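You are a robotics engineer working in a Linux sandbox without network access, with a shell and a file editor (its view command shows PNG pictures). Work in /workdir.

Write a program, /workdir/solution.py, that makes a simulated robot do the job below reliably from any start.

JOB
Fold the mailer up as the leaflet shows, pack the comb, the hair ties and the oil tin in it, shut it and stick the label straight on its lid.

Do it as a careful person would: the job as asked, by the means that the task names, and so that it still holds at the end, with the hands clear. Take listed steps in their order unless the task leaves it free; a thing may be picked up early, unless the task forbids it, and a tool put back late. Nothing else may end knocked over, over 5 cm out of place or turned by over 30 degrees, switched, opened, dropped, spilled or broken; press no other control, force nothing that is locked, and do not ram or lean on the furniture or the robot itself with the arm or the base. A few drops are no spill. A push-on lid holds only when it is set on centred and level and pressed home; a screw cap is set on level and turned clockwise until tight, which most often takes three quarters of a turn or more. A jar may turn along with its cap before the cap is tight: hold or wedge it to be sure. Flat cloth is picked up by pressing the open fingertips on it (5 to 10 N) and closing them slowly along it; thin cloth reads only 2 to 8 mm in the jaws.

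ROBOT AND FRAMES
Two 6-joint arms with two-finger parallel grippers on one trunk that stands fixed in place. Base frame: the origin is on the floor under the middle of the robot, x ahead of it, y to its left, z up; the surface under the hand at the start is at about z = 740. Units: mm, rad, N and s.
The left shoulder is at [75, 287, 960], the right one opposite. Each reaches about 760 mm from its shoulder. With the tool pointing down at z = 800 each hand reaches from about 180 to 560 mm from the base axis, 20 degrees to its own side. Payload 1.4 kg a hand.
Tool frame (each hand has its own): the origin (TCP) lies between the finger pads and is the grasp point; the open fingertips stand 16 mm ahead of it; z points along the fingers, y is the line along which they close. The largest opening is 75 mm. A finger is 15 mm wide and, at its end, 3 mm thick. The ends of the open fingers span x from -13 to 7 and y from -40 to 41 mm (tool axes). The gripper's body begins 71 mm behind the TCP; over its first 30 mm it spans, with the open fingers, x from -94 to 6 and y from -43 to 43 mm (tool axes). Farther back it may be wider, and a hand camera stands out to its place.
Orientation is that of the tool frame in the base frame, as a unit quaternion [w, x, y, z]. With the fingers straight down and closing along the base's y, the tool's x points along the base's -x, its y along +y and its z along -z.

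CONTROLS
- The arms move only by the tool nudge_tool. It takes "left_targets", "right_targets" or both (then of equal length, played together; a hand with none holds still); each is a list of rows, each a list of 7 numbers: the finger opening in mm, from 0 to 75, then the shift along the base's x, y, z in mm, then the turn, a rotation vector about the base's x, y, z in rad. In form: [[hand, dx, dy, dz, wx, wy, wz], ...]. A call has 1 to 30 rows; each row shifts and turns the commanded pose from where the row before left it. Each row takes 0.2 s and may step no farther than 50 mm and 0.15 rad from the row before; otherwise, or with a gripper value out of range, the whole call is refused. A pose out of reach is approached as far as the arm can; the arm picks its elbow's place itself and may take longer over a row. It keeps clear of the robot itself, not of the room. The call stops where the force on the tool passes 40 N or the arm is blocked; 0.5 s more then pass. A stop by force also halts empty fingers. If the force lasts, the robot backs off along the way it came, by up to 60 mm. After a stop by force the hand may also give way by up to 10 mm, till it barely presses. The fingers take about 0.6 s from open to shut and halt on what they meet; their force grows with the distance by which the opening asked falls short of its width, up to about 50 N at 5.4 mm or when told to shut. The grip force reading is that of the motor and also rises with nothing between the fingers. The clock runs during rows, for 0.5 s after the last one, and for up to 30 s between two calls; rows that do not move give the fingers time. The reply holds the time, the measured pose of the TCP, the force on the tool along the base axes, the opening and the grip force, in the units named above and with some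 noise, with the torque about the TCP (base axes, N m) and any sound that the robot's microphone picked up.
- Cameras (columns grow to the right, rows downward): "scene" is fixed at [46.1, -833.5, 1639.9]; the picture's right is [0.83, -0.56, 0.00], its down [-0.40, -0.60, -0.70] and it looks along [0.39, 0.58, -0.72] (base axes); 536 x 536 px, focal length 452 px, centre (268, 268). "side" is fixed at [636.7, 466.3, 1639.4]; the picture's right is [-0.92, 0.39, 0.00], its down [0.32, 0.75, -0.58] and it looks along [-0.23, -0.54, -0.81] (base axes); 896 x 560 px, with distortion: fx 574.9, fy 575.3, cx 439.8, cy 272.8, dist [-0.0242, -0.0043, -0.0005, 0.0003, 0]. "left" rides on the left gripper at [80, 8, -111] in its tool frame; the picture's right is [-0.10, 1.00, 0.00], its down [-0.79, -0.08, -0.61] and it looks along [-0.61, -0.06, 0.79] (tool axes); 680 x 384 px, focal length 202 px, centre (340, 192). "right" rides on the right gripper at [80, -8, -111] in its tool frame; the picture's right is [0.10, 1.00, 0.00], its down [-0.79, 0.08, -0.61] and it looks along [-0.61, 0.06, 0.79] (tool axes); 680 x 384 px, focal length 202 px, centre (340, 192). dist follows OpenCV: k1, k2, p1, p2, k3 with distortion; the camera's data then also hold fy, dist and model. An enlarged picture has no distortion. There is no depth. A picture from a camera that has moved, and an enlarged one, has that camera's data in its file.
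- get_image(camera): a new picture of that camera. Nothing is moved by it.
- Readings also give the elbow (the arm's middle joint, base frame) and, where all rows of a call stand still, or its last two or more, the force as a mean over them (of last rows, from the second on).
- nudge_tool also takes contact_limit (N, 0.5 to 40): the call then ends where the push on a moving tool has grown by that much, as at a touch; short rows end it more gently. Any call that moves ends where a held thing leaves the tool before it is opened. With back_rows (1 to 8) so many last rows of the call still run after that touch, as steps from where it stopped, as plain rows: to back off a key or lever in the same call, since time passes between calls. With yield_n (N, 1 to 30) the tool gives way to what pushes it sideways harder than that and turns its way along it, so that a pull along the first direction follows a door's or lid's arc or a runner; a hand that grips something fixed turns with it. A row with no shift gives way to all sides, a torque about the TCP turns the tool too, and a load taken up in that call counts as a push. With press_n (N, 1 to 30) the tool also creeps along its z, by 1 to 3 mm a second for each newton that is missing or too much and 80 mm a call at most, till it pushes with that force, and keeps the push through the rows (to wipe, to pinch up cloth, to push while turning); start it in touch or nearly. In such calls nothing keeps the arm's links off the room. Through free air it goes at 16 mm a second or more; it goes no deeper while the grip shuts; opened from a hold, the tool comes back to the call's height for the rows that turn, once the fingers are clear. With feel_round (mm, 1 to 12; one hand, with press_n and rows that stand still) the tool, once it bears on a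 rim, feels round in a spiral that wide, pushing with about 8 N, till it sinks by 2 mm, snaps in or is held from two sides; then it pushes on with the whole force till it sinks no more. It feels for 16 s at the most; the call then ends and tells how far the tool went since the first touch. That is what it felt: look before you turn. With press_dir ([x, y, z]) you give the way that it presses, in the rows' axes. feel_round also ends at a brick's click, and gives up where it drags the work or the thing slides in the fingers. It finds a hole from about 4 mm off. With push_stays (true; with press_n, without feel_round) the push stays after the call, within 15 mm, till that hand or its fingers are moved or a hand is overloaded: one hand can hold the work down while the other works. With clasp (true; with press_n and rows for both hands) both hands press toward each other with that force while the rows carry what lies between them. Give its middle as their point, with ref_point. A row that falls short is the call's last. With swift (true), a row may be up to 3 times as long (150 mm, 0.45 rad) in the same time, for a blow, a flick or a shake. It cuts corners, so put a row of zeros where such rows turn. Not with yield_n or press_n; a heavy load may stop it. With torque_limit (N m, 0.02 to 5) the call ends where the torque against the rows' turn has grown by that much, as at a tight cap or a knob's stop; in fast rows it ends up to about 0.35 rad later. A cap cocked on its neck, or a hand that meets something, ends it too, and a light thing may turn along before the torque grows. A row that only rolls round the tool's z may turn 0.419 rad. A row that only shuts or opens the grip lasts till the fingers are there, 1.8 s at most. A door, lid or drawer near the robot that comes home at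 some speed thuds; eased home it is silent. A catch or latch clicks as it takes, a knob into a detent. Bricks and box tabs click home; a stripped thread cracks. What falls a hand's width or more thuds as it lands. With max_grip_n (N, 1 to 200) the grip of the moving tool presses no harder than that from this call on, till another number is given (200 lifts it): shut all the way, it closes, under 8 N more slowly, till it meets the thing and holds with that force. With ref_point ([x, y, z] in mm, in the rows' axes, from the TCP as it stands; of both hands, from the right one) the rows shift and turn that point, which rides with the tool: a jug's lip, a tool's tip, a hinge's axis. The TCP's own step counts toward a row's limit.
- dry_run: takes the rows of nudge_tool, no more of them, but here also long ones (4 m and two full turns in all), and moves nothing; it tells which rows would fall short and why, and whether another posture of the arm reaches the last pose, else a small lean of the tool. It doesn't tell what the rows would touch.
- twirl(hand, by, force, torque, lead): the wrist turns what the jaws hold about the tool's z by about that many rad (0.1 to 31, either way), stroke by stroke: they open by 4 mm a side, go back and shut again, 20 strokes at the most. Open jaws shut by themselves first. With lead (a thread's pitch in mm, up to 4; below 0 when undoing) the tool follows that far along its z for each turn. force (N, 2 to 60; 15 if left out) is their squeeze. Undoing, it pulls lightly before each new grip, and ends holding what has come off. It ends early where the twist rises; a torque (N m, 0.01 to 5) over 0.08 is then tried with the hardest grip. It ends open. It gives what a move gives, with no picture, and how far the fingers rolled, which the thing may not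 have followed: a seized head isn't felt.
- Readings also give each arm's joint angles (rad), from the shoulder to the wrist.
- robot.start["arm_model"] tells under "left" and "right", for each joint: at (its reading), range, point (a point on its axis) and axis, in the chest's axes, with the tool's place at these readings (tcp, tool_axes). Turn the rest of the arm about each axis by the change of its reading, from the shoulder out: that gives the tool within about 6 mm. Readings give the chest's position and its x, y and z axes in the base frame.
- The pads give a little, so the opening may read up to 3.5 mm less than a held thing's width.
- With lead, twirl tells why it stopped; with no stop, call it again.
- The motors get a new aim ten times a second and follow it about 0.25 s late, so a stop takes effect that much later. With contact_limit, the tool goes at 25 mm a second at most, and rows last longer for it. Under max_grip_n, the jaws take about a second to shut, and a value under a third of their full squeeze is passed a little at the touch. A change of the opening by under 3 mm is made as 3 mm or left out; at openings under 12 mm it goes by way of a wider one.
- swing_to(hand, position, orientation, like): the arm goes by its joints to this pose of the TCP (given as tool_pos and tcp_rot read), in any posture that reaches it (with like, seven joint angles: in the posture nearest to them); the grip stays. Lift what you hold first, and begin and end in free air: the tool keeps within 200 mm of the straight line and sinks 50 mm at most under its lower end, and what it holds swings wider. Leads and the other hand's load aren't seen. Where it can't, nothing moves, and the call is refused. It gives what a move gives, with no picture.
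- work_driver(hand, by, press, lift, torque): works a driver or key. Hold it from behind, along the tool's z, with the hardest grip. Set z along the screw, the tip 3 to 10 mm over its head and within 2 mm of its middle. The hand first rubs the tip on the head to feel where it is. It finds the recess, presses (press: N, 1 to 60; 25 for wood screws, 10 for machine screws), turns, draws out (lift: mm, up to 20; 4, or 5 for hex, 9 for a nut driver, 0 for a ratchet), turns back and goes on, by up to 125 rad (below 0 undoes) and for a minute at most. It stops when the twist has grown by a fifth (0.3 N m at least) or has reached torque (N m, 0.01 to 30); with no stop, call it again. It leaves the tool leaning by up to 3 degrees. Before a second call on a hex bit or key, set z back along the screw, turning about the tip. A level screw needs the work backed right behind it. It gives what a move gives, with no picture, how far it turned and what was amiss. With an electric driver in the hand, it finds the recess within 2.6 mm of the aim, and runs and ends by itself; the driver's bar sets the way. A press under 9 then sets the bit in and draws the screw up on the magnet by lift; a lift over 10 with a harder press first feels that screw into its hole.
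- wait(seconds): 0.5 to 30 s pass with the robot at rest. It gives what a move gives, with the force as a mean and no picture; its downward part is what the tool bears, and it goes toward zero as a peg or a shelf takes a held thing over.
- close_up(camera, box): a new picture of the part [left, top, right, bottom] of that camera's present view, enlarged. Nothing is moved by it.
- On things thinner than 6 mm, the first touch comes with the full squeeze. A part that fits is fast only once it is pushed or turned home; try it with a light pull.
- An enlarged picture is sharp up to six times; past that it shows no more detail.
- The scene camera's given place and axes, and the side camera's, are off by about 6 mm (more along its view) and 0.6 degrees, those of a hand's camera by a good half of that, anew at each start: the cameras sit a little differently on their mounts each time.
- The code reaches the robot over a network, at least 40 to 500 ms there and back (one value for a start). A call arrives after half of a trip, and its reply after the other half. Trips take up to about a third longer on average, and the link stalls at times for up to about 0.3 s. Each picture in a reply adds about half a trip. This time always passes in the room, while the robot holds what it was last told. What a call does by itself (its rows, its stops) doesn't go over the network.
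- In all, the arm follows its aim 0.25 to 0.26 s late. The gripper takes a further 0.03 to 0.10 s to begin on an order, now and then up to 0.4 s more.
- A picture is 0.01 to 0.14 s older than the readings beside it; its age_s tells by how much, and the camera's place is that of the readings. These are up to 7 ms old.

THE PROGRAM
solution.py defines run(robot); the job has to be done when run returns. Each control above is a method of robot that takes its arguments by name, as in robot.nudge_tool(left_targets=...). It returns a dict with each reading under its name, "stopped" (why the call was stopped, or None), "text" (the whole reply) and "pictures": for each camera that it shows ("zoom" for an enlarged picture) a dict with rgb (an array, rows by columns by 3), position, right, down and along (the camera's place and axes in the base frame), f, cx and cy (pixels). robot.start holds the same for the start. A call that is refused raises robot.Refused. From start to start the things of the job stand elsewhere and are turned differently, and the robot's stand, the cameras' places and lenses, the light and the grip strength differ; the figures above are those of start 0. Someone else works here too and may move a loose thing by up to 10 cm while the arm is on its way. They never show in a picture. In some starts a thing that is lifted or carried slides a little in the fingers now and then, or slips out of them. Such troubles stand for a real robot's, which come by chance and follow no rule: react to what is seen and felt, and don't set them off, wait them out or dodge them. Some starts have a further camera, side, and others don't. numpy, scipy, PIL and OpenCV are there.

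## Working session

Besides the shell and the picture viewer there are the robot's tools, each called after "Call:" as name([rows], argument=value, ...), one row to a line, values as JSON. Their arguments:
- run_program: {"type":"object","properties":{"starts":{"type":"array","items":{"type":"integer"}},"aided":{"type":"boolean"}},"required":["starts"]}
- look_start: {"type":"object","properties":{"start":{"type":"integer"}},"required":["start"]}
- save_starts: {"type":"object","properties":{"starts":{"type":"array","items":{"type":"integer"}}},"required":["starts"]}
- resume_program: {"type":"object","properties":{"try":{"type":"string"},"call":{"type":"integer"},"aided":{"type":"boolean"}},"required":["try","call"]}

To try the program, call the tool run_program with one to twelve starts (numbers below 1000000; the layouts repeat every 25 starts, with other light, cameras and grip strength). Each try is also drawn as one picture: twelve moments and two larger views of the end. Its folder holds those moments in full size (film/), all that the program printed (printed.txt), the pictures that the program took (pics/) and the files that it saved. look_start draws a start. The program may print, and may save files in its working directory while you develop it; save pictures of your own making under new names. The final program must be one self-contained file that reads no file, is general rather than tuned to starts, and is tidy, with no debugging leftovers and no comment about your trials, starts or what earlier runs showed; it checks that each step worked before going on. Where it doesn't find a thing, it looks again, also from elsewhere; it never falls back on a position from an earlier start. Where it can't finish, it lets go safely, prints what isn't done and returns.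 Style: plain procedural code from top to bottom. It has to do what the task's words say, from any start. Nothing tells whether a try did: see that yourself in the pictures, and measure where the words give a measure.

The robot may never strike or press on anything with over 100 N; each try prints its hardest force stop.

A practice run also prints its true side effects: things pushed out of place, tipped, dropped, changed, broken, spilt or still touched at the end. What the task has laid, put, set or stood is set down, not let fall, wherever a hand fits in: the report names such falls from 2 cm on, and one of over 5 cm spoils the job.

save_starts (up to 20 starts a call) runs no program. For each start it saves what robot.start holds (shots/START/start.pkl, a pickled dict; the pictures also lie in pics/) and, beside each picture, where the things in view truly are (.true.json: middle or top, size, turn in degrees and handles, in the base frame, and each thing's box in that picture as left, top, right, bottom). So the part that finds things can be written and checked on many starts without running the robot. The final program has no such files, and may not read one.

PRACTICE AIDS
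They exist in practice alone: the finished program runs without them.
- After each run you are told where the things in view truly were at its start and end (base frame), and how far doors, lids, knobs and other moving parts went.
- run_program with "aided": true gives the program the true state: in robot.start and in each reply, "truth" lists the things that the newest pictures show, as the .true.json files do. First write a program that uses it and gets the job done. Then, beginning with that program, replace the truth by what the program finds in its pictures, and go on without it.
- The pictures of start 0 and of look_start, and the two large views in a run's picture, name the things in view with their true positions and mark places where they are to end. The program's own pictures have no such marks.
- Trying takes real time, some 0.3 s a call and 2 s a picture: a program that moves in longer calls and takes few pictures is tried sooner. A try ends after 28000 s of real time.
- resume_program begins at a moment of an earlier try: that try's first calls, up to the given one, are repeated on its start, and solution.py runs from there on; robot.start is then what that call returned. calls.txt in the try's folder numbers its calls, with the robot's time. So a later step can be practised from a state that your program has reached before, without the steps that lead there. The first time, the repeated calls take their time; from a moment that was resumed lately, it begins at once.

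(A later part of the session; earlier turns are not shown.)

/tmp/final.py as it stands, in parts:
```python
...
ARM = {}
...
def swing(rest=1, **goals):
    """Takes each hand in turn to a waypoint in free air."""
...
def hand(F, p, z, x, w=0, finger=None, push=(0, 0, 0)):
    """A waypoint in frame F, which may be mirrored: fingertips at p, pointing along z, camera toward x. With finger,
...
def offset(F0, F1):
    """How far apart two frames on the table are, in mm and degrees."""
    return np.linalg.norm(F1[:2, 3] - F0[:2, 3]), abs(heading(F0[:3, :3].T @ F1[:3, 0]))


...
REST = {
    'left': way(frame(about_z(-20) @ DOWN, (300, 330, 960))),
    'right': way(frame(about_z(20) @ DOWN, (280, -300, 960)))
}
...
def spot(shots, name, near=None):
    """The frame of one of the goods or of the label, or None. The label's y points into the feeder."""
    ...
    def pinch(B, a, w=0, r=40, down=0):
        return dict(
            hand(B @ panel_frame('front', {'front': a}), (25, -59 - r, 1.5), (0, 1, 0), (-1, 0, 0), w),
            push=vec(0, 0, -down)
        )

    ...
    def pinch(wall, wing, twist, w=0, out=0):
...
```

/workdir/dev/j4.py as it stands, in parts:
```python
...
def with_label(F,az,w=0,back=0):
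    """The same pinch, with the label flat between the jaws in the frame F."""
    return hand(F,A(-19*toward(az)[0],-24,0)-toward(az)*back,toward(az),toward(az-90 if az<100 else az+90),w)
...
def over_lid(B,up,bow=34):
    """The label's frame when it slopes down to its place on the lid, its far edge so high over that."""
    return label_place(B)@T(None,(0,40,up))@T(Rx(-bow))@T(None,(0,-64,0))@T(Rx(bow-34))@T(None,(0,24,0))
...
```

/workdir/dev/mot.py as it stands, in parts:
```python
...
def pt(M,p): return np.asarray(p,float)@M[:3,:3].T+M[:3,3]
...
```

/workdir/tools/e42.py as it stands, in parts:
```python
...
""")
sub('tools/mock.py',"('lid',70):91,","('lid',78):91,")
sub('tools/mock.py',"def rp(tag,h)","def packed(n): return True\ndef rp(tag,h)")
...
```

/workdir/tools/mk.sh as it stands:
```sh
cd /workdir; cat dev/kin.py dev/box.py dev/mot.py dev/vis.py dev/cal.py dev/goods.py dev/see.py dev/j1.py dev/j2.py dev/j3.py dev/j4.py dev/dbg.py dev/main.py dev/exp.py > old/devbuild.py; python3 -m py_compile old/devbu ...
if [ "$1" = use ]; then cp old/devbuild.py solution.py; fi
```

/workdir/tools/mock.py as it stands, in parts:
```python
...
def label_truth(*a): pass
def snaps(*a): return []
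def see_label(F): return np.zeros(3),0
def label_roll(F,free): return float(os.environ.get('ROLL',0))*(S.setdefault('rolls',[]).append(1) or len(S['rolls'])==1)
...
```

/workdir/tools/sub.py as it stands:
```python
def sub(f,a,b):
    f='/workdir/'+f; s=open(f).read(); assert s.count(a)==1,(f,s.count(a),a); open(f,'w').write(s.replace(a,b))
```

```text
truly, at the start (base frame, mm): mailer middle [293.0, 45.0, 741.0], turned -60.0 degrees; comb middle [662.0, 291.0, 748.0], turned -175.0 degrees; mailer inside top [296.0, 47.0, 743.0], turned -60.0 degrees; hair ties middle [491.0, 330.0, 748.0], turned 46.0 degrees; oil tin middle [620.0, 42.0, 749.0], turned -63.0 degrees; label middle [438.0, -253.0, 815.0], turned -118.0 degrees; mailer left back ear middle [310.0, 196.0, 741.0], turned to 0.0 degrees (shut 90.0, open 0.0); mailer left lid wing middle [394.0, 233.0, 741.0], turned to 0.0 degrees (shut 90.0, open 0.0); mailer left outer wall middle [227.0, 159.0, 741.0], turned to -0.0 degrees (shut 90.0, open 0.0); mailer left wall top middle [209.0, 190.0, 741.0], turned to 0.0 degrees (shut 90.0, open 0.0); mailer left inner wall middle [191.0, 220.0, 741.0], turned to 0.0 degrees (shut 90.0, open 0.0); mailer back wall middle [372.0, 91.0, 741.0], turned to -0.0 degrees (shut 90.0, open 0.0); mailer lid middle [450.0, 137.0, 741.0], turned to -0.0 degrees (shut 90.0, open 0.0); label feeder middle [476.0, -273.0, 777.0], turned -118.0 degrees; mailer tuck flap middle [524.0, 180.0, 741.0], turned to -0.0 degrees (shut 90.0, open 0.0); mailer left front ear middle [154.0, 105.0, 741.0], turned to -0.0 degrees (shut 90.0, open 0.0)
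truly, at the end (base frame, mm): mailer middle [400.0, -36.0, 741.0], turned -55.0 degrees; comb middle [430.0, -15.0, 751.0], turned 125.0 degrees; mailer inside top [403.0, -34.0, 743.0], turned -55.0 degrees; hair ties middle [404.0, -68.0, 751.0], turned -55.0 degrees; oil tin middle [363.0, -11.0, 752.0], turned -104.0 degrees; label middle [283.0, -269.0, 917.0], turned -156.0 degrees; label feeder middle [476.0, -273.0, 777.0], turned -118.0 degrees; mailer right front ear middle [428.0, -133.0, 773.0], turned to 89.5 degrees (shut 90.0, open 0.0); mailer right wall top middle [455.0, -114.0, 806.0], turned to 94.6 degrees (shut 90.0, open 0.0); mailer front wall middle [351.0, -70.0, 774.0], turned to 89.2 degrees (shut 90.0, open 0.0); mailer tuck flap middle [354.0, -69.0, 773.0], turned to 88.5 degrees (shut 90.0, open 0.0); mailer right lid wing middle [450.0, -106.0, 780.0], turned to 92.9 degrees (shut 90.0, open 0.0); mailer right outer wall middle [457.0, -116.0, 774.0], turned to 89.6 degrees (shut 90.0, open 0.0); mailer right inner wall middle [452.0, -111.0, 774.0], turned to 84.7 degrees (shut 90.0, open 0.0); mailer lid middle [400.0, -36.0, 804.0], turned to 91.1 degrees (shut 90.0, open 0.0); mailer left wall top middle [344.0, 42.0, 807.0], turned to 86.2 degrees (shut 90.0, open 0.0)
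truly, parts that move: mailer left back ear turns from 90 (shut) to 0 (open) degrees: 0 at the start, -27.8 to 145.8 on the way, 89.5 at the end; mailer left lid wing turns from 90 (shut) to 0 (open) degrees: 0 at the start, -5.9 to 157.5 on the way, 93.3 at the end; mailer left outer wall turns from 90 (shut) to 0 (open) degrees: -0 at the start, -0 to 90.4 on the way, 89.6 at the end; mailer left wall top turns from 90 (shut) to 0 (open) degrees: 0 at the start, -0.1 to 98.9 on the way, 86.2 at the end; mailer left inner wall turns from 90 (shut) to 0 (open) degrees: 0 at the start, -0.1 to 109.7 on the way, 93.1 at the end; mailer back wall turns from 90 (shut) to 0 (open) degrees: -0 at the start, -0.1 to 148.3 on the way, 89.8 at the end; mailer lid turns from 90 (shut) to 0 (open) degrees: -0 at the start, -4.8 to 91.2 on the way, 91.1 at the end; mailer tuck flap turns from 90 (shut) to 0 (open) degrees: -0 at the start, -0.5 to 138.5 on the way, 88.5 at the end
Stopped: the label is not to be seen. Not done: laying the label, pressing the label down.

start 908: the program ran to its end; ended at 1653 s after 883 calls; force stops 1, the hardest at 40 N; side effects: none; picture: runs/097_start908/film.png
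truly, at the start (base frame, mm): mailer middle [292.0, -73.0, 741.0], turned -53.0 degrees; comb middle [252.0, 272.0, 748.0], turned -11.0 degrees; mailer inside top [296.0, -70.0, 743.0], turned -53.0 degrees; hair ties middle [445.0, 343.0, 748.0], turned -72.0 degrees; oil tin middle [319.0, 370.0, 749.0], turned 65.0 degrees; label middle [487.0, -290.0, 815.0], turned -102.0 degrees; mailer front wall middle [220.0, -128.0, 741.0], turned to 0.0 degrees (shut 90.0, open 0.0); mailer left outer wall middle [214.0, 32.0, 741.0], turned to -0.0 degrees (shut 90.0, open 0.0); mailer back wall middle [366.0, -18.0, 741.0], turned to -0.0 degrees (shut 90.0, open 0.0); mailer left front ear middle [147.0, -30.0, 741.0], turned to -0.0 degrees (shut 90.0, open 0.0); mailer left lid wing middle [371.0, 126.0, 741.0], turned to 0.0 degrees (shut 90.0, open 0.0); mailer left back ear middle [291.0, 78.0, 741.0], turned to 0.0 degrees (shut 90.0, open 0.0); mailer left wall top middle [192.0, 61.0, 741.0], turned to 0.0 degrees (shut 90.0, open 0.0); mailer right outer wall middle [371.0, -177.0, 741.0], turned to -0.0 degrees (shut 90.0, open 0.0); mailer right front ear middle [293.0, -224.0, 741.0], turned to -0.0 degrees (shut 90.0, open 0.0); mailer left inner wall middle [171.0, 89.0, 741.0], turned to 0.0 degrees (shut 90.0, open 0.0)
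truly, at the end (base frame, mm): mailer middle [390.0, -34.0, 741.0], turned -56.0 degrees; comb middle [420.0, -14.0, 751.0], turned -56.0 degrees; mailer inside top [393.0, -31.0, 743.0], turned -56.0 degrees; hair ties middle [393.0, -67.0, 751.0], turned -56.0 degrees; oil tin middle [351.0, -6.0, 752.0], turned -17.0 degrees; label middle [398.0, -51.0, 806.0], turned -57.0 degrees; mailer right front ear middle [416.0, -131.0, 773.0], turned to 89.5 degrees (shut 90.0, open 0.0); mailer right wall top middle [443.0, -112.0, 806.0], turned to 93.9 degrees (shut 90.0, open 0.0); mailer front wall middle [341.0, -67.0, 774.0], turned to 89.3 degrees (shut 90.0, open 0.0); mailer tuck flap middle [343.0, -65.0, 773.0], turned to 88.4 degrees (shut 90.0, open 0.0); mailer right outer wall middle [445.0, -115.0, 774.0], turned to 89.6 degrees (shut 90.0, open 0.0); mailer right lid wing middle [438.0, -103.0, 780.0], turned to 95.5 degrees (shut 90.0, open 0.0); label feeder middle [529.0, -299.0, 777.0], turned -102.0 degrees; mailer right inner wall middle [441.0, -109.0, 774.0], turned to 85.4 degrees (shut 90.0, open 0.0); mailer left wall top middle [336.0, 45.0, 807.0], turned to 81.9 degrees (shut 90.0, open 0.0); mailer lid middle [390.0, -33.0, 804.0], turned to 91.2 degrees (shut 90.0, open 0.0)
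truly, parts that move: mailer front wall turns from 90 (shut) to 0 (open) degrees: 0 at the start, 0 to 149.8 on the way, 89.3 at the end; mailer left outer wall turns from 90 (shut) to 0 (open) degrees: -0 at the start, -0 to 90.4 on the way, 89.6 at the end; mailer back wall turns from 90 (shut) to 0 (open) degrees: -0 at the start, -0.1 to 148.2 on the way, 91.1 at the end; mailer left front ear turns from 90 (shut) to 0 (open) degrees: -0 at the start, -34 to 154 on the way, 89.5 at the end; mailer left lid wing turns from 90 (shut) to 0 (open) degrees: 0 at the start, -4.2 to 160.6 on the way, 95.4 at the end; mailer left back ear turns from 90 (shut) to 0 (open) degrees: 0 at the start, -28.3 to 143.1 on the way, 89.5 at the end; mailer left wall top turns from 90 (shut) to 0 (open) degrees: 0 at the start, 0 to 99.1 on the way, 81.9 at the end; mailer right outer wall turns from 90 (shut) to 0 (open) degrees: -0 at the start, -0 to 90.4 on the way, 89.6 at the end

start 910: the program ran to its end; ended at 1816 s after 848 calls; force stops 1, the hardest at 40 N; side effects: none; picture: runs/097_start910/film.png
truly, at the start (base frame, mm): mailer middle [402.0, -47.0, 741.0], turned -71.0 degrees; comb middle [423.0, 330.0, 748.0], turned 163.0 degrees; mailer inside top [406.0, -46.0, 743.0], turned -71.0 degrees; hair ties middle [625.0, 221.0, 748.0], turned -2.0 degrees; oil tin middle [471.0, 206.0, 749.0], turned 54.0 degrees; label middle [477.0, -351.0, 815.0], turned -95.0 degrees; mailer front wall middle [315.0, -76.0, 741.0], turned to 0.0 degrees (shut 90.0, open 0.0); mailer right front ear middle [355.0, -191.0, 741.0], turned to -0.0 degrees (shut 90.0, open 0.0); mailer right outer wall middle [444.0, -171.0, 741.0], turned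 to -0.0 degrees (shut 90.0, open 0.0); mailer left front ear middle [278.0, 39.0, 741.0], turned to -0.0 degrees (shut 90.0, open 0.0); mailer right wall top middle [455.0, -205.0, 741.0], turned to 0.0 degrees (shut 90.0, open 0.0); mailer right inner wall middle [466.0, -239.0, 741.0], turned to 0.0 degrees (shut 90.0, open 0.0); mailer left outer wall middle [360.0, 77.0, 741.0], turned to -0.0 degrees (shut 90.0, open 0.0); mailer back wall middle [489.0, -18.0, 741.0], turned to -0.0 degrees (shut 90.0, open 0.0); mailer right back ear middle [526.0, -133.0, 741.0], turned to 0.0 degrees (shut 90.0, open 0.0); mailer left wall top middle [348.0, 111.0, 741.0], turned to 0.0 degrees (shut 90.0, open 0.0)
truly, at the end (base frame, mm): mailer middle [380.0, -31.0, 741.0], turned -55.0 degrees; comb middle [405.0, -4.0, 751.0], turned 125.0 degrees; mailer inside top [383.0, -29.0, 743.0], turned -55.0 degrees; hair ties middle [383.0, -65.0, 751.0], turned -55.0 degrees; oil tin middle [340.0, -4.0, 752.0], turned -2.0 degrees; label middle [389.0, -49.0, 806.0], turned -56.0 degrees; mailer right front ear middle [407.0, -128.0, 773.0], turned to 89.5 degrees (shut 90.0, open 0.0); mailer right wall top middle [434.0, -110.0, 806.0], turned to 93.2 degrees (shut 90.0, open 0.0); mailer front wall middle [331.0, -65.0, 774.0], turned to 89.3 degrees (shut 90.0, open 0.0); mailer tuck flap middle [334.0, -63.0, 773.0], turned to 88.4 degrees (shut 90.0, open 0.0); mailer right outer wall middle [436.0, -112.0, 774.0], turned to 89.6 degrees (shut 90.0, open 0.0); mailer right lid wing middle [429.0, -101.0, 780.0], turned to 94.9 degrees (shut 90.0, open 0.0); mailer right inner wall middle [432.0, -107.0, 774.0], turned to 86.2 degrees (shut 90.0, open 0.0); label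 feeder middle [519.0, -355.0, 777.0], turned -96.0 degrees; mailer left wall top middle [326.0, 47.0, 806.0], turned to 92.1 degrees (shut 90.0, open 0.0); mailer left back ear middle [352.0, 65.0, 772.0], turned to 89.5 degrees (shut 90.0, open 0.0)
truly, parts that move: mailer front wall turns from 90 (shut) to 0 (open) degrees: 0 at the start, 0 to 149.5 on the way, 89.3 at the end; mailer right front ear turns from 90 (shut) to 0 (open) degrees: -0 at the start, -32.5 to 149 on the way, 89.5 at the end; mailer right outer wall turns from 90 (shut) to 0 (open) degrees: -0 at the start, -0 to 90.4 on the way, 89.6 at the end; mailer left front ear turns from 90 (shut) to 0 (open) degrees: -0 at the start, -32.5 to 151 on the way, 89.5 at the end; mailer right wall top turns from 90 (shut) to 0 (open) degrees: 0 at the start, -0.4 to 99.8 on the way, 93.2 at the end; mailer right inner wall turns from 90 (shut) to 0 (open) degrees: 0 at the start, -0.1 to 108.4 on the way, 86.2 at the end; mailer left outer wall turns from 90 (shut) to 0 (open) degrees: -0 at the start, -0 to 90.4 on the way, 89.6 at the end; mailer back wall turns from 90 (shut) to 0 (open) degrees: -0 at the start, -0.3 to 148.4 on the way, 91.1 at the end

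start 911: the program ran to its end; ended at 1374 s after 819 calls; force stops 0; side effects: none; picture: runs/097_start911/film.png
truly, at the start (base frame, mm): mailer middle [388.0, 136.0, 741.0], turned -50.0 degrees; comb middle [299.0, 467.0, 748.0], turned -168.0 degrees; mailer inside top [391.0, 139.0, 743.0], turned -50.0 degrees; hair ties middle [494.0, 578.0, 748.0], turned -123.0 degrees; oil tin middle [247.0, 603.0, 749.0], turned -173.0 degrees; label middle [729.0, 24.0, 815.0], turned -41.0 degrees; mailer front wall middle [318.0, 78.0, 741.0], turned to -0.0 degrees (shut 90.0, open 0.0); mailer left front ear middle [241.0, 172.0, 741.0], turned to -0.0 degrees (shut 90.0, open 0.0); mailer right front ear middle [397.0, -14.0, 741.0], turned to -0.0 degrees (shut 90.0, open 0.0); mailer left inner wall middle [259.0, 291.0, 741.0], turned to 0.0 degrees (shut 90.0, open 0.0); mailer left back ear middle [380.0, 287.0, 741.0], turned to 0.0 degrees (shut 90.0, open 0.0); mailer left lid wing middle [457.0, 338.0, 741.0], turned to 0.0 degrees (shut 90.0, open 0.0); mailer left wall top middle [281.0, 264.0, 741.0], turned to 0.0 degrees (shut 90.0, open 0.0); mailer left outer wall middle [304.0, 237.0, 741.0], turned to -0.0 degrees (shut 90.0, open 0.0); mailer right outer wall middle [472.0, 36.0, 741.0], turned to -0.0 degrees (shut 90.0, open 0.0); mailer right wall top middle [495.0, 8.0, 741.0], turned to 0.0 degrees (shut 90.0, open 0.0)
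truly, at the end (base frame, mm): mailer middle [431.0, 40.0, 741.0], turned -45.0 degrees; comb middle [460.0, 61.0, 751.0], turned 135.0 degrees; mailer inside top [434.0, 43.0, 743.0], turned -45.0 degrees; hair ties middle [438.0, 11.0, 751.0], turned 134.0 degrees; oil tin middle [388.0, 61.0, 752.0], turned 75.0 degrees; label middle [442.0, 27.0, 806.0], turned -45.0 degrees; mailer left wall top middle [364.0, 107.0, 806.0], turned to 91.9 degrees (shut 90.0, open 0.0); mailer left back ear middle [386.0, 130.0, 772.0], turned to 89.5 degrees (shut 90.0, open 0.0); mailer left outer wall middle [361.0, 110.0, 774.0], turned to 89.6 degrees (shut 90.0, open 0.0); mailer left inner wall middle [366.0, 105.0, 774.0], turned to 87.5 degrees (shut 90.0, open 0.0); mailer left lid wing middle [371.0, 101.0, 780.0], turned to 95.1 degrees (shut 90.0, open 0.0); mailer left front ear middle [340.0, 84.0, 773.0], turned to 89.5 degrees (shut 90.0, open 0.0); mailer front wall middle [389.0, -2.0, 774.0], turned to 89.4 degrees (shut 90.0, open 0.0); mailer right front ear middle [475.0, -50.0, 773.0], turned to 89.5 degrees (shut 90.0, open 0.0); mailer tuck flap middle [391.0, 0.0, 773.0], turned to 88.7 degrees (shut 90.0, open 0.0); mailer lid middle [431.0, 41.0, 805.0], turned to 90.9 degrees (shut 90.0, open 0.0)
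truly, parts that move: mailer front wall turns from 90 (shut) to 0 (open) degrees: -0 at the start, -0.1 to 149.1 on the way, 89.4 at the end; mailer left front ear turns from 90 (shut) to 0 (open) degrees: -0 at the start, -30.7 to 151 on the way, 89.5 at the end; mailer right front ear turns from 90 (shut) to 0 (open) degrees: -0 at the start, -30.7 to 150.6 on the way, 89.5 at the end; mailer left inner wall turns from 90 (shut) to 0 (open) degrees: 0 at the start, 0 to 109.7 on the way, 87.5 at the end; mailer left back ear turns from 90 (shut) to 0 (open) degrees: 0 at the start, -28.1 to 150 on the way, 89.5 at the end; mailer left lid wing turns from 90 (shut) to 0 (open) degrees: 0 at the start, -5.3 to 162 on the way, 95.1 at the end; mailer left wall top turns from 90 (shut) to 0 (open) degrees: 0 at the start, 0 to 99.5 on the way, 91.9 at the end; mailer left outer wall turns from 90 (shut) to 0 (open) degrees: -0 at the start, -0 to 90.4 on the way, 89.6 at the end

start 912: the program ran to its end; ended at 1617 s after 873 calls; force stops 0; side effects: none; picture: runs/097_start912/film.png
truly, at the start (base frame, mm): mailer middle [279.0, 59.0, 741.0], turned -102.0 degrees; comb middle [674.0, 303.0, 748.0], turned 72.0 degrees; mailer inside top [283.0, 58.0, 743.0], turned -102.0 degrees; hair ties middle [432.0, 342.0, 748.0], turned -11.0 degrees; oil tin middle [653.0, 105.0, 749.0], turned 38.0 degrees; label middle [524.0, -231.0, 815.0], turned -83.0 degrees; mailer right outer wall middle [253.0, -69.0, 741.0], turned to -0.0 degrees (shut 90.0, open 0.0); mailer right wall top middle [246.0, -105.0, 741.0], turned to 0.0 degrees (shut 90.0, open 0.0); mailer right inner wall middle [239.0, -139.0, 741.0], turned to 0.0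 degrees (shut 90.0, open 0.0); mailer right back ear middle [343.0, -78.0, 741.0], turned to 0.0 degrees (shut 90.0, open 0.0); mailer right front ear middle [166.0, -42.0, 741.0], turned to -0.0 degrees (shut 90.0, open 0.0); mailer back wall middle [369.0, 41.0, 741.0], turned to -0.0 degrees (shut 90.0, open 0.0); mailer left outer wall middle [305.0, 187.0, 741.0], turned to -0.0 degrees (shut 90.0, open 0.0); mailer left wall top middle [312.0, 222.0, 741.0], turned to 0.0 degrees (shut 90.0, open 0.0); mailer front wall middle [189.0, 77.0, 741.0], turned to 0.0 degrees (shut 90.0, open 0.0); mailer left front ear middle [215.0, 196.0, 741.0], turned to -0.0 degrees (shut 90.0, open 0.0)
truly, at the end (base frame, mm): mailer middle [392.0, -45.0, 741.0], turned -56.0 degrees; comb middle [419.0, -21.0, 751.0], turned -57.0 degrees; mailer inside top [395.0, -43.0, 743.0], turned -56.0 degrees; hair ties middle [396.0, -79.0, 751.0], turned -57.0 degrees; oil tin middle [354.0, -16.0, 752.0], turned -11.0 degrees; label middle [397.0, -64.0, 806.0], turned -57.0 degrees; mailer right front ear middle [417.0, -143.0, 773.0], turned to 89.5 degrees (shut 90.0, open 0.0); mailer right wall top middle [444.0, -125.0, 806.0], turned to 94.5 degrees (shut 90.0, open 0.0); mailer front wall middle [342.0, -78.0, 774.0], turned to 89.3 degrees (shut 90.0, open 0.0); mailer tuck flap middle [345.0, -77.0, 773.0], turned to 88.4 degrees (shut 90.0, open 0.0); mailer right lid wing middle [439.0, -116.0, 780.0], turned to 93.8 degrees (shut 90.0, open 0.0); mailer right outer wall middle [446.0, -128.0, 774.0], turned to 89.6 degrees (shut 90.0, open 0.0); mailer right inner wall middle [442.0, -122.0, 774.0], turned to 84.8 degrees (shut 90.0, open 0.0); mailer lid middle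 [392.0, -45.0, 804.0], turned to 91.2 degrees (shut 90.0, open 0.0); mailer left wall top middle [339.0, 34.0, 806.0], turned to 93.3 degrees (shut 90.0, open 0.0); mailer left back ear middle [366.0, 52.0, 772.0], turned to 89.5 degrees (shut 90.0, open 0.0)
truly, parts that move: mailer right outer wall turns from 90 (shut) to 0 (open) degrees: -0 at the start, -0 to 90.4 on the way, 89.6 at the end; mailer right wall top turns from 90 (shut) to 0 (open) degrees: 0 at the start, -0.2 to 99.6 on the way, 94.5 at the end; mailer right inner wall turns from 90 (shut) to 0 (open) degrees: 0 at the start, -0.1 to 111.6 on the way, 84.8 at the end; mailer right back ear turns from 90 (shut) to 0 (open) degrees: 0 at the start, -27.8 to 147.2 on the way, 89.5 at the end; mailer right front ear turns from 90 (shut) to 0 (open) degrees: -0 at the start, -29.4 to 149.8 on the way, 89.5 at the end; mailer back wall turns from 90 (shut) to 0 (open) degrees: -0 at the start, -0.4 to 147.7 on the way, 91.1 at the end; mailer left outer wall turns from 90 (shut) to 0 (open) degrees: -0 at the start, -0 to 90.4 on the way, 89.6 at the end; mailer left wall top turns from 90 (shut) to 0 (open) degrees: 0 at the start, -0.1 to 99.8 on the way, 93.3 at the end

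start 924: the program ran to its end; ended at 1870 s after 926 calls; force stops 0; side effects: none; picture: runs/097_start924/film.png
truly, at the start (base frame, mm): mailer middle [494.0, 80.0, 741.0], turned 149.0 degrees; comb middle [629.0, 298.0, 748.0], turned 102.0 degrees; mailer inside top [492.0, 77.0, 743.0], turned 149.0 degrees; hair ties middle [372.0, 415.0, 748.0], turned 171.0 degrees; oil tin middle [713.0, 153.0, 749.0], turned -74.0 degrees; label middle [554.0, -303.0, 815.0], turned -91.0 degrees; mailer right lid wing middle [306.0, -20.0, 741.0], turned to 0.0 degrees (shut 90.0, open 0.0); mailer right back ear middle [344.0, 64.0, 741.0], turned to 0.0 degrees (shut 90.0, open 0.0); mailer lid middle [402.0, -76.0, 741.0], turned to -0.0 degrees (shut 90.0, open 0.0); mailer tuck flap middle [358.0, -150.0, 741.0], turned to -0.0 degrees (shut 90.0, open 0.0); mailer back wall middle [448.0, 1.0, 741.0], turned to -0.0 degrees (shut 90.0, open 0.0); mailer right inner wall middle [320.0, 183.0, 741.0], turned to 0.0 degrees (shut 90.0, open 0.0); mailer right wall top middle [351.0, 165.0, 741.0], turned to 0.0 degrees (shut 90.0, open 0.0); mailer right outer wall middle [381.0, 147.0, 741.0], turned to -0.0 degrees (shut 90.0, open 0.0); mailer right front ear middle [436.0, 220.0, 741.0], turned to -0.0 degrees (shut 90.0, open 0.0); mailer left lid wing middle [497.0, -133.0, 741.0], turned to 0.0 degrees (shut 90.0, open 0.0)
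truly, at the end (base frame, mm): mailer middle [403.0, -40.0, 741.0], turned -58.0 degrees; comb middle [438.0, -28.0, 751.0], turned 122.0 degrees; mailer inside top [406.0, -38.0, 743.0], turned -58.0 degrees; hair ties middle [406.0, -75.0, 751.0], turned 122.0 degrees; oil tin middle [368.0, -16.0, 752.0], turned -132.0 degrees; label middle [412.0, -58.0, 806.0], turned -58.0 degrees; mailer right front ear middle [426.0, -138.0, 773.0], turned to 89.5 degrees (shut 90.0, open 0.0); mailer right wall top middle [454.0, -120.0, 806.0], turned to 94.1 degrees (shut 90.0, open 0.0); mailer front wall middle [353.0, -72.0, 774.0], turned to 89.3 degrees (shut 90.0, open 0.0); mailer tuck flap middle [355.0, -70.0, 773.0], turned to 88.4 degrees (shut 90.0, open 0.0); mailer right outer wall middle [455.0, -123.0, 774.0], turned to 89.6 degrees (shut 90.0, open 0.0); mailer right lid wing middle [449.0, -112.0, 780.0], turned to 94.2 degrees (shut 90.0, open 0.0); mailer right inner wall middle [451.0, -117.0, 774.0], turned to 85.3 degrees (shut 90.0, open 0.0); mailer left wall top middle [352.0, 41.0, 806.0], turned to 92.9 degrees (shut 90.0, open 0.0); mailer left back ear middle [379.0, 58.0, 772.0], turned to 89.5 degrees (shut 90.0, open 0.0); mailer lid middle [403.0, -40.0, 804.0], turned to 91.2 degrees (shut 90.0, open 0.0)
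truly, parts that move: mailer right lid wing turns from 90 (shut) to 0 (open) degrees: 0 at the start, 0 to 158.6 on the way, 94.2 at the end; mailer right back ear turns from 90 (shut) to 0 (open) degrees: 0 at the start, -26 to 145.9 on the way, 89.5 at the end; mailer lid turns from 90 (shut) to 0 (open) degrees: -0 at the start, -4.7 to 91.3 on the way, 91.2 at the end; mailer tuck flap turns from 90 (shut) to 0 (open) degrees: -0 at the start, -0 to 141.8 on the way, 88.4 at the end; mailer back wall turns from 90 (shut) to 0 (open) degrees: -0 at the start, -0 to 146.9 on the way, 91.1 at the end; mailer right inner wall turns from 90 (shut) to 0 (open) degrees: 0 at the start, 0 to 104.3 on the way, 85.3 at the end; mailer right wall top turns from 90 (shut) to 0 (open) degrees: 0 at the start, -0.7 to 99.7 on the way, 94.1 at the end; mailer right outer wall turns from 90 (shut) to 0 (open) degrees: -0 at the start, -0 to 90.4 on the way, 89.6 at the end
```

```bash
cd /workdir; for d in runs/097*; do [ -s $d/printed.txt ] && echo "$d: $(cat $d/printed.txt)"; done; grep -n "def label\|def peel\|def lay_label\|def see_label\|def press_label" dev/*.py; cat dev/j4.py; tail -75 runs/097_start907/calls.txt | cut -c1-150
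```

```text
runs/097_start907: Stopped: the label is not to be seen. Not done: laying the label, pressing the label down.
dev/dbg.py:50:def label_truth(tag):
dev/j4.py:10:def label_roll(F,free):
dev/j4.py:14:def see_label(F):
dev/j4.py:30:def label_place(B): return B@T(None,(20,-3,66))
dev/j4.py:34:def peel():
dev/j4.py:46:def lay_label():
dev/j4.py:63:def press_label():
def pale_edge(shot,F,span):
    """How plainly a picture shows something pale to end near this span of the frame's x axis, and by how many degrees that edge is turned."""
    turn,shift,x=np.meshgrid(np.arange(-16,16.1,.25),np.arange(-14,14,.25),np.linspace(*span,23),indexing='ij')
    def paleness(out):
        points=pt(F,np.stack([x,shift+x*np.tan(np.radians(turn))+out,0*x],-1).reshape(len(x),-1,3))
        rgb=sample(shot['rgb'],project(shot,points)[0]).reshape(*x.shape,3)
        return np.clip(rgb[...,1]/(rgb[...,0]+1),.6,1.05)
    step=(paleness(-.6)-paleness(.6)).mean(-1)
    return step.max(),np.average(turn[...,0],weights=np.maximum(step-0.85*step.max(),1e-12))
def label_roll(F,free):
    """By how many degrees the label in the right hand dips along its x axis. That hand's camera sees its free side edge on."""
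    shot=snap('right',F[:3,3],70); plain,roll=pale_edge(shot,F@T(Rx(-90),(0,-40,0)),(2*free,26*free)) if shot else (0,0); say('ROLL',plain*100,float(roll))
    return roll*(plain>0.15)
def see_label(F):
    """How far the label is shifted within the plane of the frame F, where it is expected, and turned as seen from above; or None."""
    middle=station(500,0,0); flat=middle@T(None,(0,0,SIZES['label'][2]))@np.linalg.inv(F); shots=snaps(F[:3,3],70)
    seen=[patch for shot in shots for patch in blobs(dict(shot,C=flat@shot['C']),'label') if offset(middle,patch[1])[0]<30]
    misfit,G=min(seen,key=lambda patch:patch[0],default=(99,None)); saw_label(F,seen)
    shift=G[:3,3]-middle[:3,3] if misfit<16 else np.zeros(3); far_end=T(Rz(heading(F[:3,0])),pt(F,(shift[0],40,0)))
    edges={shot['name']:pale_edge(shot,far_end,(-22,22)) for shot in shots}; say('EDGES',{n:np.round(e,2).tolist() for n,e in edges.items()})
    plain,turn=edges['left'] if edges.get('left',(0,))[0]>0.14 else max(edges.values())
    if plain>0.14: return shift,turn
    if misfit<16: return shift,heading(G[:3,0])%180-90
def at_label(L,az,tilt,back=0,up=0,w=0):
    """The pinch on the label's free end in the feeder, from this azimuth."""
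    return hand(L,A(-19*toward(az)[0],-24,75+up)-toward(az)*back,lean(az,tilt),toward(az-90 if az<100 else az+90),w)
def with_label(F,az,w=0,back=0):
    """The same pinch, with the label flat between the jaws in the frame F."""
    return hand(F,A(-19*toward(az)[0],-24,0)-toward(az)*back,toward(az),toward(az-90 if az<100 else az+90),w)
def label_place(B): return B@T(None,(20,-3,66))
def over_lid(B,up,bow=34):
    """The label's frame when it slopes down to its place on the lid, its far edge so high over that."""
    return label_place(B)@T(None,(0,40,up))@T(Rx(-bow))@T(None,(0,-64,0))@T(Rx(bow-34))@T(None,(0,24,0))
def peel():
    """Takes the label off the feeder with the right hand. Gives the azimuth of the pinch."""
    for _ in range(4):
        withdraw('right'); find_feeder(S['label']); L=S['label']
        ways=[(az,tilt) for tilt in (57,48,64,40) for az in (50,70,90,130,110)]
        side=next((side for side in ways if reachable('right',at_label(L,*side),at_label(L,*side,30),at_label(L,*side,0,90))),None)
        insist(side,'the label is out of reach'); say('peel',side)
        swing(2,right=at_label(L,*side,30,5,34)); move(8,2,right=at_label(L,*side,w=34)); trim('right'); grip('right',0,200,3); rep('pinch label','right')
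        move(5,1,right=at_label(L,*side,3,20)); move(8,1,right=at_label(L,*side,0,90))
        left=spot(snaps(pt(L,(0,0,75)),90),'label',L)
        if left is None or offset(L,left)[0]>20: return side[0]
    raise RuntimeError('the label will not come off the feeder')
def lay_label():
    """Fetches the label, lines it up over the lid, sets its far edge down, has the left hand press that, and lets it fall flat."""
    if S['laid']: return
    az=peel(); ARM['right']['load']=[(0,0,45,35)]; swing(right=with_label(over_lid(S['B'],60),az)); ARM['right']['load']=[]
    B=look(); L=label_place(B); free=1 if az<100 else -1; slip=T(Rz(-3.5*free),(3*free,0,0))
    def held(up,bow=34,w=0,back=0): return with_label(over_lid(B,up,bow)@np.linalg.inv(slip),az,w,back)
    def tip(z,force=0): return hand(L,(0,32,z),lean(-15,20),toward(150),push=(0,0,-force))
    swing(3,left=hand(L,(-30,45,130),lean(-5,22),toward(160),75)); seen=False
    for _ in range(5):
        move(8,2,right=[held(35),held(12)]); trim('right'); F=over_lid(B,12); sight=see_label(F)
        if sight is None: continue
        seen=True; shift,turn=sight; roll=label_roll(F,free); slip=slip@T(Rz((turn-roll*F[2,1])/F[2,2])@Ry(roll),shift)
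        if np.linalg.norm(shift)<2.5 and abs(turn)<1.2 and abs(roll)<2: break
    insist(seen,'the label is not in the hand'); bow=np.clip(24-free*np.degrees(slip[2,0]),24,34)
    move(3,2,right=[held(0),held(0,bow)]); S['laid']=True; label_truth('laid')
    swing(left=tip(50)); move(8,1,left=tip(8)); move(2,2,left=[tip(2),tip(1,3)]); label_truth('pressed')
    grip('right',12,200,2); move(4,2,right=held(0,bow,12,30)); label_truth('out'); move(10,1,right=held(50,bow,12,70)); lift_off('left'); withdraw(*HANDS)
def press_label():
    """Presses the label down all along, and checks that it lies straight."""
    tilt=np.clip((math.dist(look()[:2,3],ARM['right']['pt'][0,:2])-420)/3,15,35)
    def dab(y,z,force=0): return hand(label_place(S['B']),(0,y,z),lean(90,tilt),toward(-90),32,push=(0,0,-force))
    swing(2,right=dab(35,40)); look()
    for y in range(35,-36,-10): move(5,1,right=[dab(y,8),dab(y,1),dab(y,0,8)]); move(5,0,right=dab(y,8))
    lift_off('right'); withdraw('right'); peer('left',label_place(S['B'])[:3,3],0); sight=see_label(label_place(look())); label_truth('end')
    insist(sight and abs(sight[1])<6,'the label is not seen to lie straight on the lid')
811 1695.9 s close_up
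812 1696.6 s close_up
813 1700.4 s nudge_tool
814 1700.9 s close_up
815 1701.6 s close_up
816 1702.3 s close_up
817 1703.0 s close_up
818 1703.8 s close_up
819 1704.4 s close_up
820 1705.1 s close_up
821 1705.7 s close_up
822 1706.4 s close_up
823 1707.1 s close_up
824 1707.7 s close_up
825 1708.4 s close_up
826 1712.6 s nudge_tool
827 1713.0 s close_up
828 1713.7 s close_up
829 1714.3 s close_up
830 1715.0 s close_up
831 1718.6 s nudge_tool
832 1719.0 s close_up
833 1719.7 s close_up
834 1720.3 s close_up
835 1721.0 s close_up
836 1721.7 s close_up
837 1722.4 s close_up
838 1723.0 s close_up
839 1723.8 s close_up
840 1725.2 s nudge_tool
841 1726.8 s nudge_tool
842 1728.7 s nudge_tool
843 1731.1 s nudge_tool
844 1732.3 s nudge_tool
845 1734.0 s nudge_tool
846 1735.9 s nudge_tool
847 1738.8 s nudge_tool
848 1739.3 s close_up
849 1740.0 s close_up
850 1740.6 s close_up
851 1741.3 s close_up
852 1742.3 s close_up
853 1743.0 s close_up
854 1743.6 s close_up
855 1744.3 s close_up
856 1745.0 s close_up
857 1745.6 s close_up
858 1746.3 s close_up
859 1747.0 s close_up
860 1747.7 s close_up
861 1748.3 s close_up
862 1749.0 s close_up
863 1749.6 s close_up
864 1753.8 s nudge_tool
865 1754.2 s close_up
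866 1754.8 s close_up
867 1755.5 s close_up
868 1756.2 s close_up
869 1759.8 s nudge_tool
870 1760.2 s close_up
871 1760.8 s close_up
872 1761.5 s close_up
873 1762.1 s close_up
874 1763.0 s close_up
875 1763.6 s close_up
876 1764.3 s close_up
877 1764.9 s close_up
878 1766.4 s nudge_tool
879 1767.9 s nudge_tool
880 1769.9 s nudge_tool
881 1772.3 s nudge_tool
882 1773.6 s nudge_tool
883 1775.4 s nudge_tool
884 1777.3 s nudge_tool
885 1780.3 s nudge_tool
```

```bash
cd /workdir && sed -n 745,812p runs/097_start907/calls.txt | awk '{printf "%s:%s:%s ", $1,$2,substr($4,1,1)}'; echo; python3 - <<'EOF'
import glob,json,os
from PIL import Image,ImageDraw
fs=sorted(glob.glob('runs/097_start907/pics/*.png'),key=lambda f:int(os.path.basename(f).split('_')[0]))
print(len(fs),[os.path.basename(f) for f in fs[-3:]])
print(open(fs[-1][:-3]+'json').read()[:500])
sel=fs[-84:-24]
W=Image.new('RGB',(1600,1200))
for i,f in enumerate(sel[:48]):
    im=Image.open(f).convert('RGB'); im.thumbnail((200,200)); d=ImageDraw.Draw(im); d.text((2,2),os.path.basename(f),fill='yellow'); W.paste(im,((i%8)*200,(i//8)*200))
W.save('/tmp/l907.png')
EOF
grep -n "def find_feeder" -A8 dev/see.py; grep -n "def find(" -A16 dev/*.py; grep -n "def spot" -A10 dev/*.py
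```

```text
745:1545.1:c 746:1545.8:c 747:1546.4:c 748:1549.1:n 749:1552.3:n 750:1552.8:c 751:1553.4:c 752:1554.1:c 753:1554.7:c 754:1559.2:n 755:1561.7:n 756:1563.5:n 757:1570.3:n 758:1577.3:w 759:1580.2:n 760:1581.8:n 761:1583.5:n 762:1584.0:c 763:1584.7:c 764:1585.3:c 765:1586.0:c 766:1586.8:c 767:1587.5:c 768:1588.2:c 769:1588.9:c 770:1596.3:n 771:1598.4:n 772:1602.6:n 773:1606.1:n 774:1609.3:n 775:1611.8:n 776:1616.8:w 777:1619.9:n 778:1621.6:n 779:1624.8:n 780:1628.5:n 781:1632.7:n 782:1634.9:n 783:1638.4:n 784:1641.8:n 785:1650.7:w 786:1652.3:n 787:1654.1:n 788:1661.4:n 789:1665.0:n 790:1665.5:c 791:1666.2:c 792:1666.8:c 793:1667.5:c 794:1668.8:c 795:1669.5:c 796:1670.1:c 797:1670.8:c 798:1676.2:n 799:1677.3:s 800:1678.8:n 801:1681.0:n 802:1682.6:n 803:1684.1:n 804:1685.6:n 805:1687.2:n 806:1689.1:n 807:1691.3:n 808:1694.2:n 809:1694.6:c 810:1695.3:c 811:1695.9:c 812:1696.6:c 
427 ['941_zoom.png', '942_zoom.png', '943_zoom.png']
{"position": [138.2, -303.1, 1856.7], "right": [0.3619, -0.9322, 0.0], "down": [-0.8625, -0.3348, -0.3794], "along": [0.3537, 0.1373, -0.9252], "f": 1756.6, "cx": 586.3, "cy": 452.9, "age_s": 0.045}
114:def find_feeder(near=None):
115-    """Finds the label, and marks the feeder and the leaflet behind it as places to keep away from."""
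116-    L=S['label']=find('label',near,('right',)); square=T(S['edge'][:3,:3],L[:3,3])
117-    S['blocks']=[(L,(-62,-18,0),(62,104,78)),(L,(-30,-40,72),(30,0,78)),(square,(165,-600,0),(700,220,330))]
118-def survey():
119-    """Finds the blank, the label and the goods, and measures the robot in."""
120-    withdraw(*HANDS); S['B']=find_blank(); find_feeder(); withdraw(*HANDS)
121-    if not measure_in():
122-        S['slack'].clear(); S['B']=find_blank(); withdraw(*HANDS); insist(measure_in(),'the cameras do not agree')
dev/see.py:53:def find(name,near=None,free=('left',)):
dev/see.py-54-    """The frame of one of the goods or of the label. It looks where the thing was, then all round, then from elsewhere."""
dev/see.py-55-    F=None
dev/see.py-56-    for margin in (90,190) if near is not None else ():
dev/see.py-57-        F=spot(snaps(pt(near,(0,0,SIZES[name][2])),margin),name,near)
dev/see.py-58-        if F is not None: return found(name,F)
dev/see.py-59-    spots=((520,-330),(480,-150),(650,0)) if name=='label' else ((380,280),(600,300),(600,60),(400,480))
dev/see.py-60-    for x,y in ((0,0),*spots):
dev/see.py-61-        for h in free if x else (): peer(h,A(x,y,TABLE),0)
dev/see.py-62-        F=spot(snaps(A(x,y,TABLE),240) if x else snaps(),name)
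dev/see.py-63-        if F is not None: return found(name,F)
dev/see.py-64-    raise RuntimeError(f'the {name} is not to be seen')
dev/see.py-65-VIEWS=((0,0,0,380,60,900),(-45,0,0,350,-30,860),(-120,0,0,390,0,840),(-90,-40,0,400,160,840),(-60,-40,0,350,30,820),(0,-30,0,420,0,830),(0,0,-40,350,0,830),(50,0,0,330,130,860))
dev/see.py-66-def find_blank():
dev/see.py-67-    """Finds the flat blank roughly, with cameras that are not yet measured in."""
dev/see.py-68-    for turn in (None,0,40):
dev/see.py-69-        for h in HANDS if turn is not None else (): peer(h,A(400,0,TABLE),turn)
dev/goods.py:27:def spot(shots,name,near=None):
dev/goods.py-28-    """The frame of one of the goods or of the label, or None. The label's y points into the feeder."""
dev/goods.py-29-    best=14,None
dev/goods.py-30-    for shot in shots:
dev/goods.py-31-        for misfit,F in blobs(shot,name):
dev/goods.py-32-            if name=='label':
dev/goods.py-33-                F=F@T(Rz(-90 if F[0,0]>0 else 90)); patches=[[(x,y*s,75) for x in (-20,0,20) for y in (55,70,85)] for s in (0.2,1)]
dev/goods.py-34-                label,feeder=np.median(sample(shot['rgb'],project(shot,pt(F,patches))[0])[...,0],1); misfit+=99*(feeder>0.6*label)
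dev/goods.py-35-            elif name=='oil tin':
dev/goods.py-36-                ring=pt(F,[toward(a)*45+(0,0,9) for a in range(0,360,20)]); misfit+=10*(sample(shot['kind'],project(shot,ring)[0][None])==0).mean()
dev/goods.py-37-            if misfit<best[0] and (near is None or offset(near,F)[0]<140): best=misfit,F
```

View /tmp/l907.png

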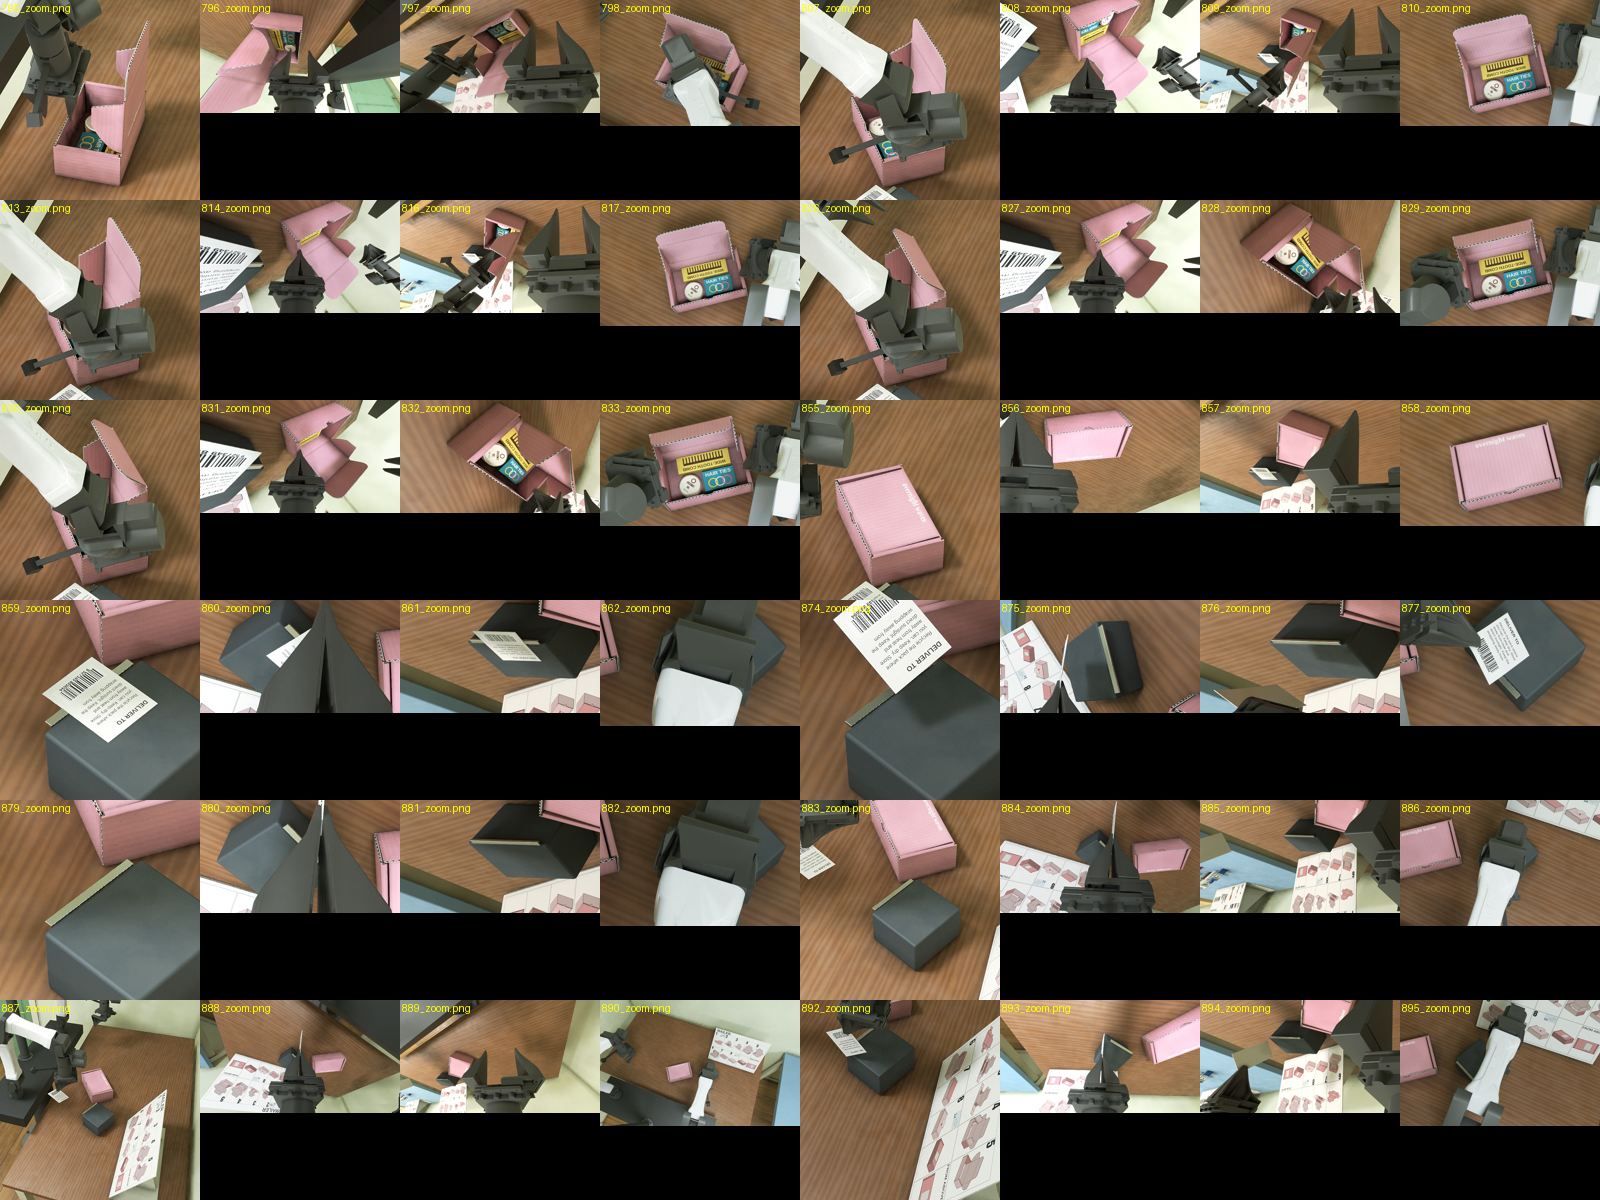

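```bash
cd /workdir && python3 - <<'EOF'
import sys; sys.path.insert(0,'tools')
from sub import sub
sub('dev/j4.py','''def peel():
    """Takes the label off the feeder with the right hand. Gives the azimuth of the pinch."""
''','''def on_feeder(L):
    """Whether the label is seen in its place on the feeder."""
    F=spot(snaps(pt(L,(0,0,75)),90),'label',L)
    return F is not None and offset(L,F)[0]<=20
def carry_label(goal):
    """Takes the right hand to a waypoint, leaving room for the label in it."""
    ARM['right']['load']=[(0,0,45,35)]; swing(right=goal); ARM['right']['load']=[]
def peel():
    """Takes the label off the feeder with the right hand. Gives the azimuth of the pinch.
    From above, a lifted label can seem to be still in its place, so that is checked again with the hand away."""
''')
sub('dev/j4.py','''        left=spot(snaps(pt(L,(0,0,75)),90),'label',L)
        if left is None or offset(L,left)[0]>20: return side[0]
''','''        if not on_feeder(L): return side[0]
        carry_label(REST['right'])
        if not on_feeder(L): return side[0]
''')
sub('dev/j4.py','''    az=peel(); ARM['right']['load']=[(0,0,45,35)]; swing(right=with_label(over_lid(S['B'],60),az)); ARM['right']['load']=[]
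''','''    az=peel(); carry_label(with_label(over_lid(S['B'],60),az))
''')
sub('tools/mock.py','def snaps(*a): return []','''def snaps(*a): return []
def on_feeder(L): S['of']=S.get('of',0)+1; return bool(os.environ.get('OF')) and S['of']==1''')
EOF
sh tools/mk.sh && OF=1 timeout 200 python3 tools/mock.py 'to_end,stick_label' 0 1 2 3 5 7 9 13 16 18 21 24 2>&1 | grep -v "pinch label" | cut -c1-160 | tr '\n' ' '; python3 tools/final.py && diff old/final_096.py solution.py; grep -o "^def [a-z_0-9A-Z]*" solution.py | sort | uniq -d; grep -n -i "opt.json\|open(\|truth\|dbg\|trial" solution.py; cp solution.py old/final_098.py; mkdir -p old/dev_098; cp dev/*.py old/dev_098/
```

```text
layout 0 layout 1 layout 2 layout 3 layout 5 layout 7 layout 9 layout 13 layout 16 layout 18 layout 21 layout 24 undefined set() unused {'__doc__'}
2972 lines; too long: []
2797a2798,2810
> def on_feeder(L):
>     """Whether the label is seen in its place on the feeder."""
>     F = spot(snaps(placed(L, (0, 0, 75)), 90), 'label', L)
>     return F is not None and offset(L, F)[0] <= 20
> 
> 
> def carry_label(goal):
>     """Takes the right hand to a waypoint, leaving room for the label in it."""
>     ARM['right']['load'] = [(0, 0, 45, 35)]
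>     swing(right=goal)
>     ARM['right']['load'] = []
> 
> 
2799c2812,2814
<     """Takes the label off the feeder with the right hand. Gives the azimuth of the pinch."""
---
>     """Takes the label off the feeder with the right hand. Gives the azimuth of the pinch. From above, a lifted label
>     can seem to be still in its place, so that is checked again with the hand away.
>     """
2820,2821c2835,2838
<         left = spot(snaps(placed(L, (0, 0, 75)), 90), 'label', L)
<         if left is None or offset(L, left)[0] > 20:
---
>         if not on_feeder(L):
>             return side[0]
>         carry_label(REST['right'])
>         if not on_feeder(L):
2833,2835c2850
<     ARM['right']['load'] = [(0, 0, 45, 35)]
<     swing(right=with_label(over_lid(KNOWN['B'], 60), az))
<     ARM['right']['load'] = []
---
>     carry_label(with_label(over_lid(KNOWN['B'], 60), az))
```

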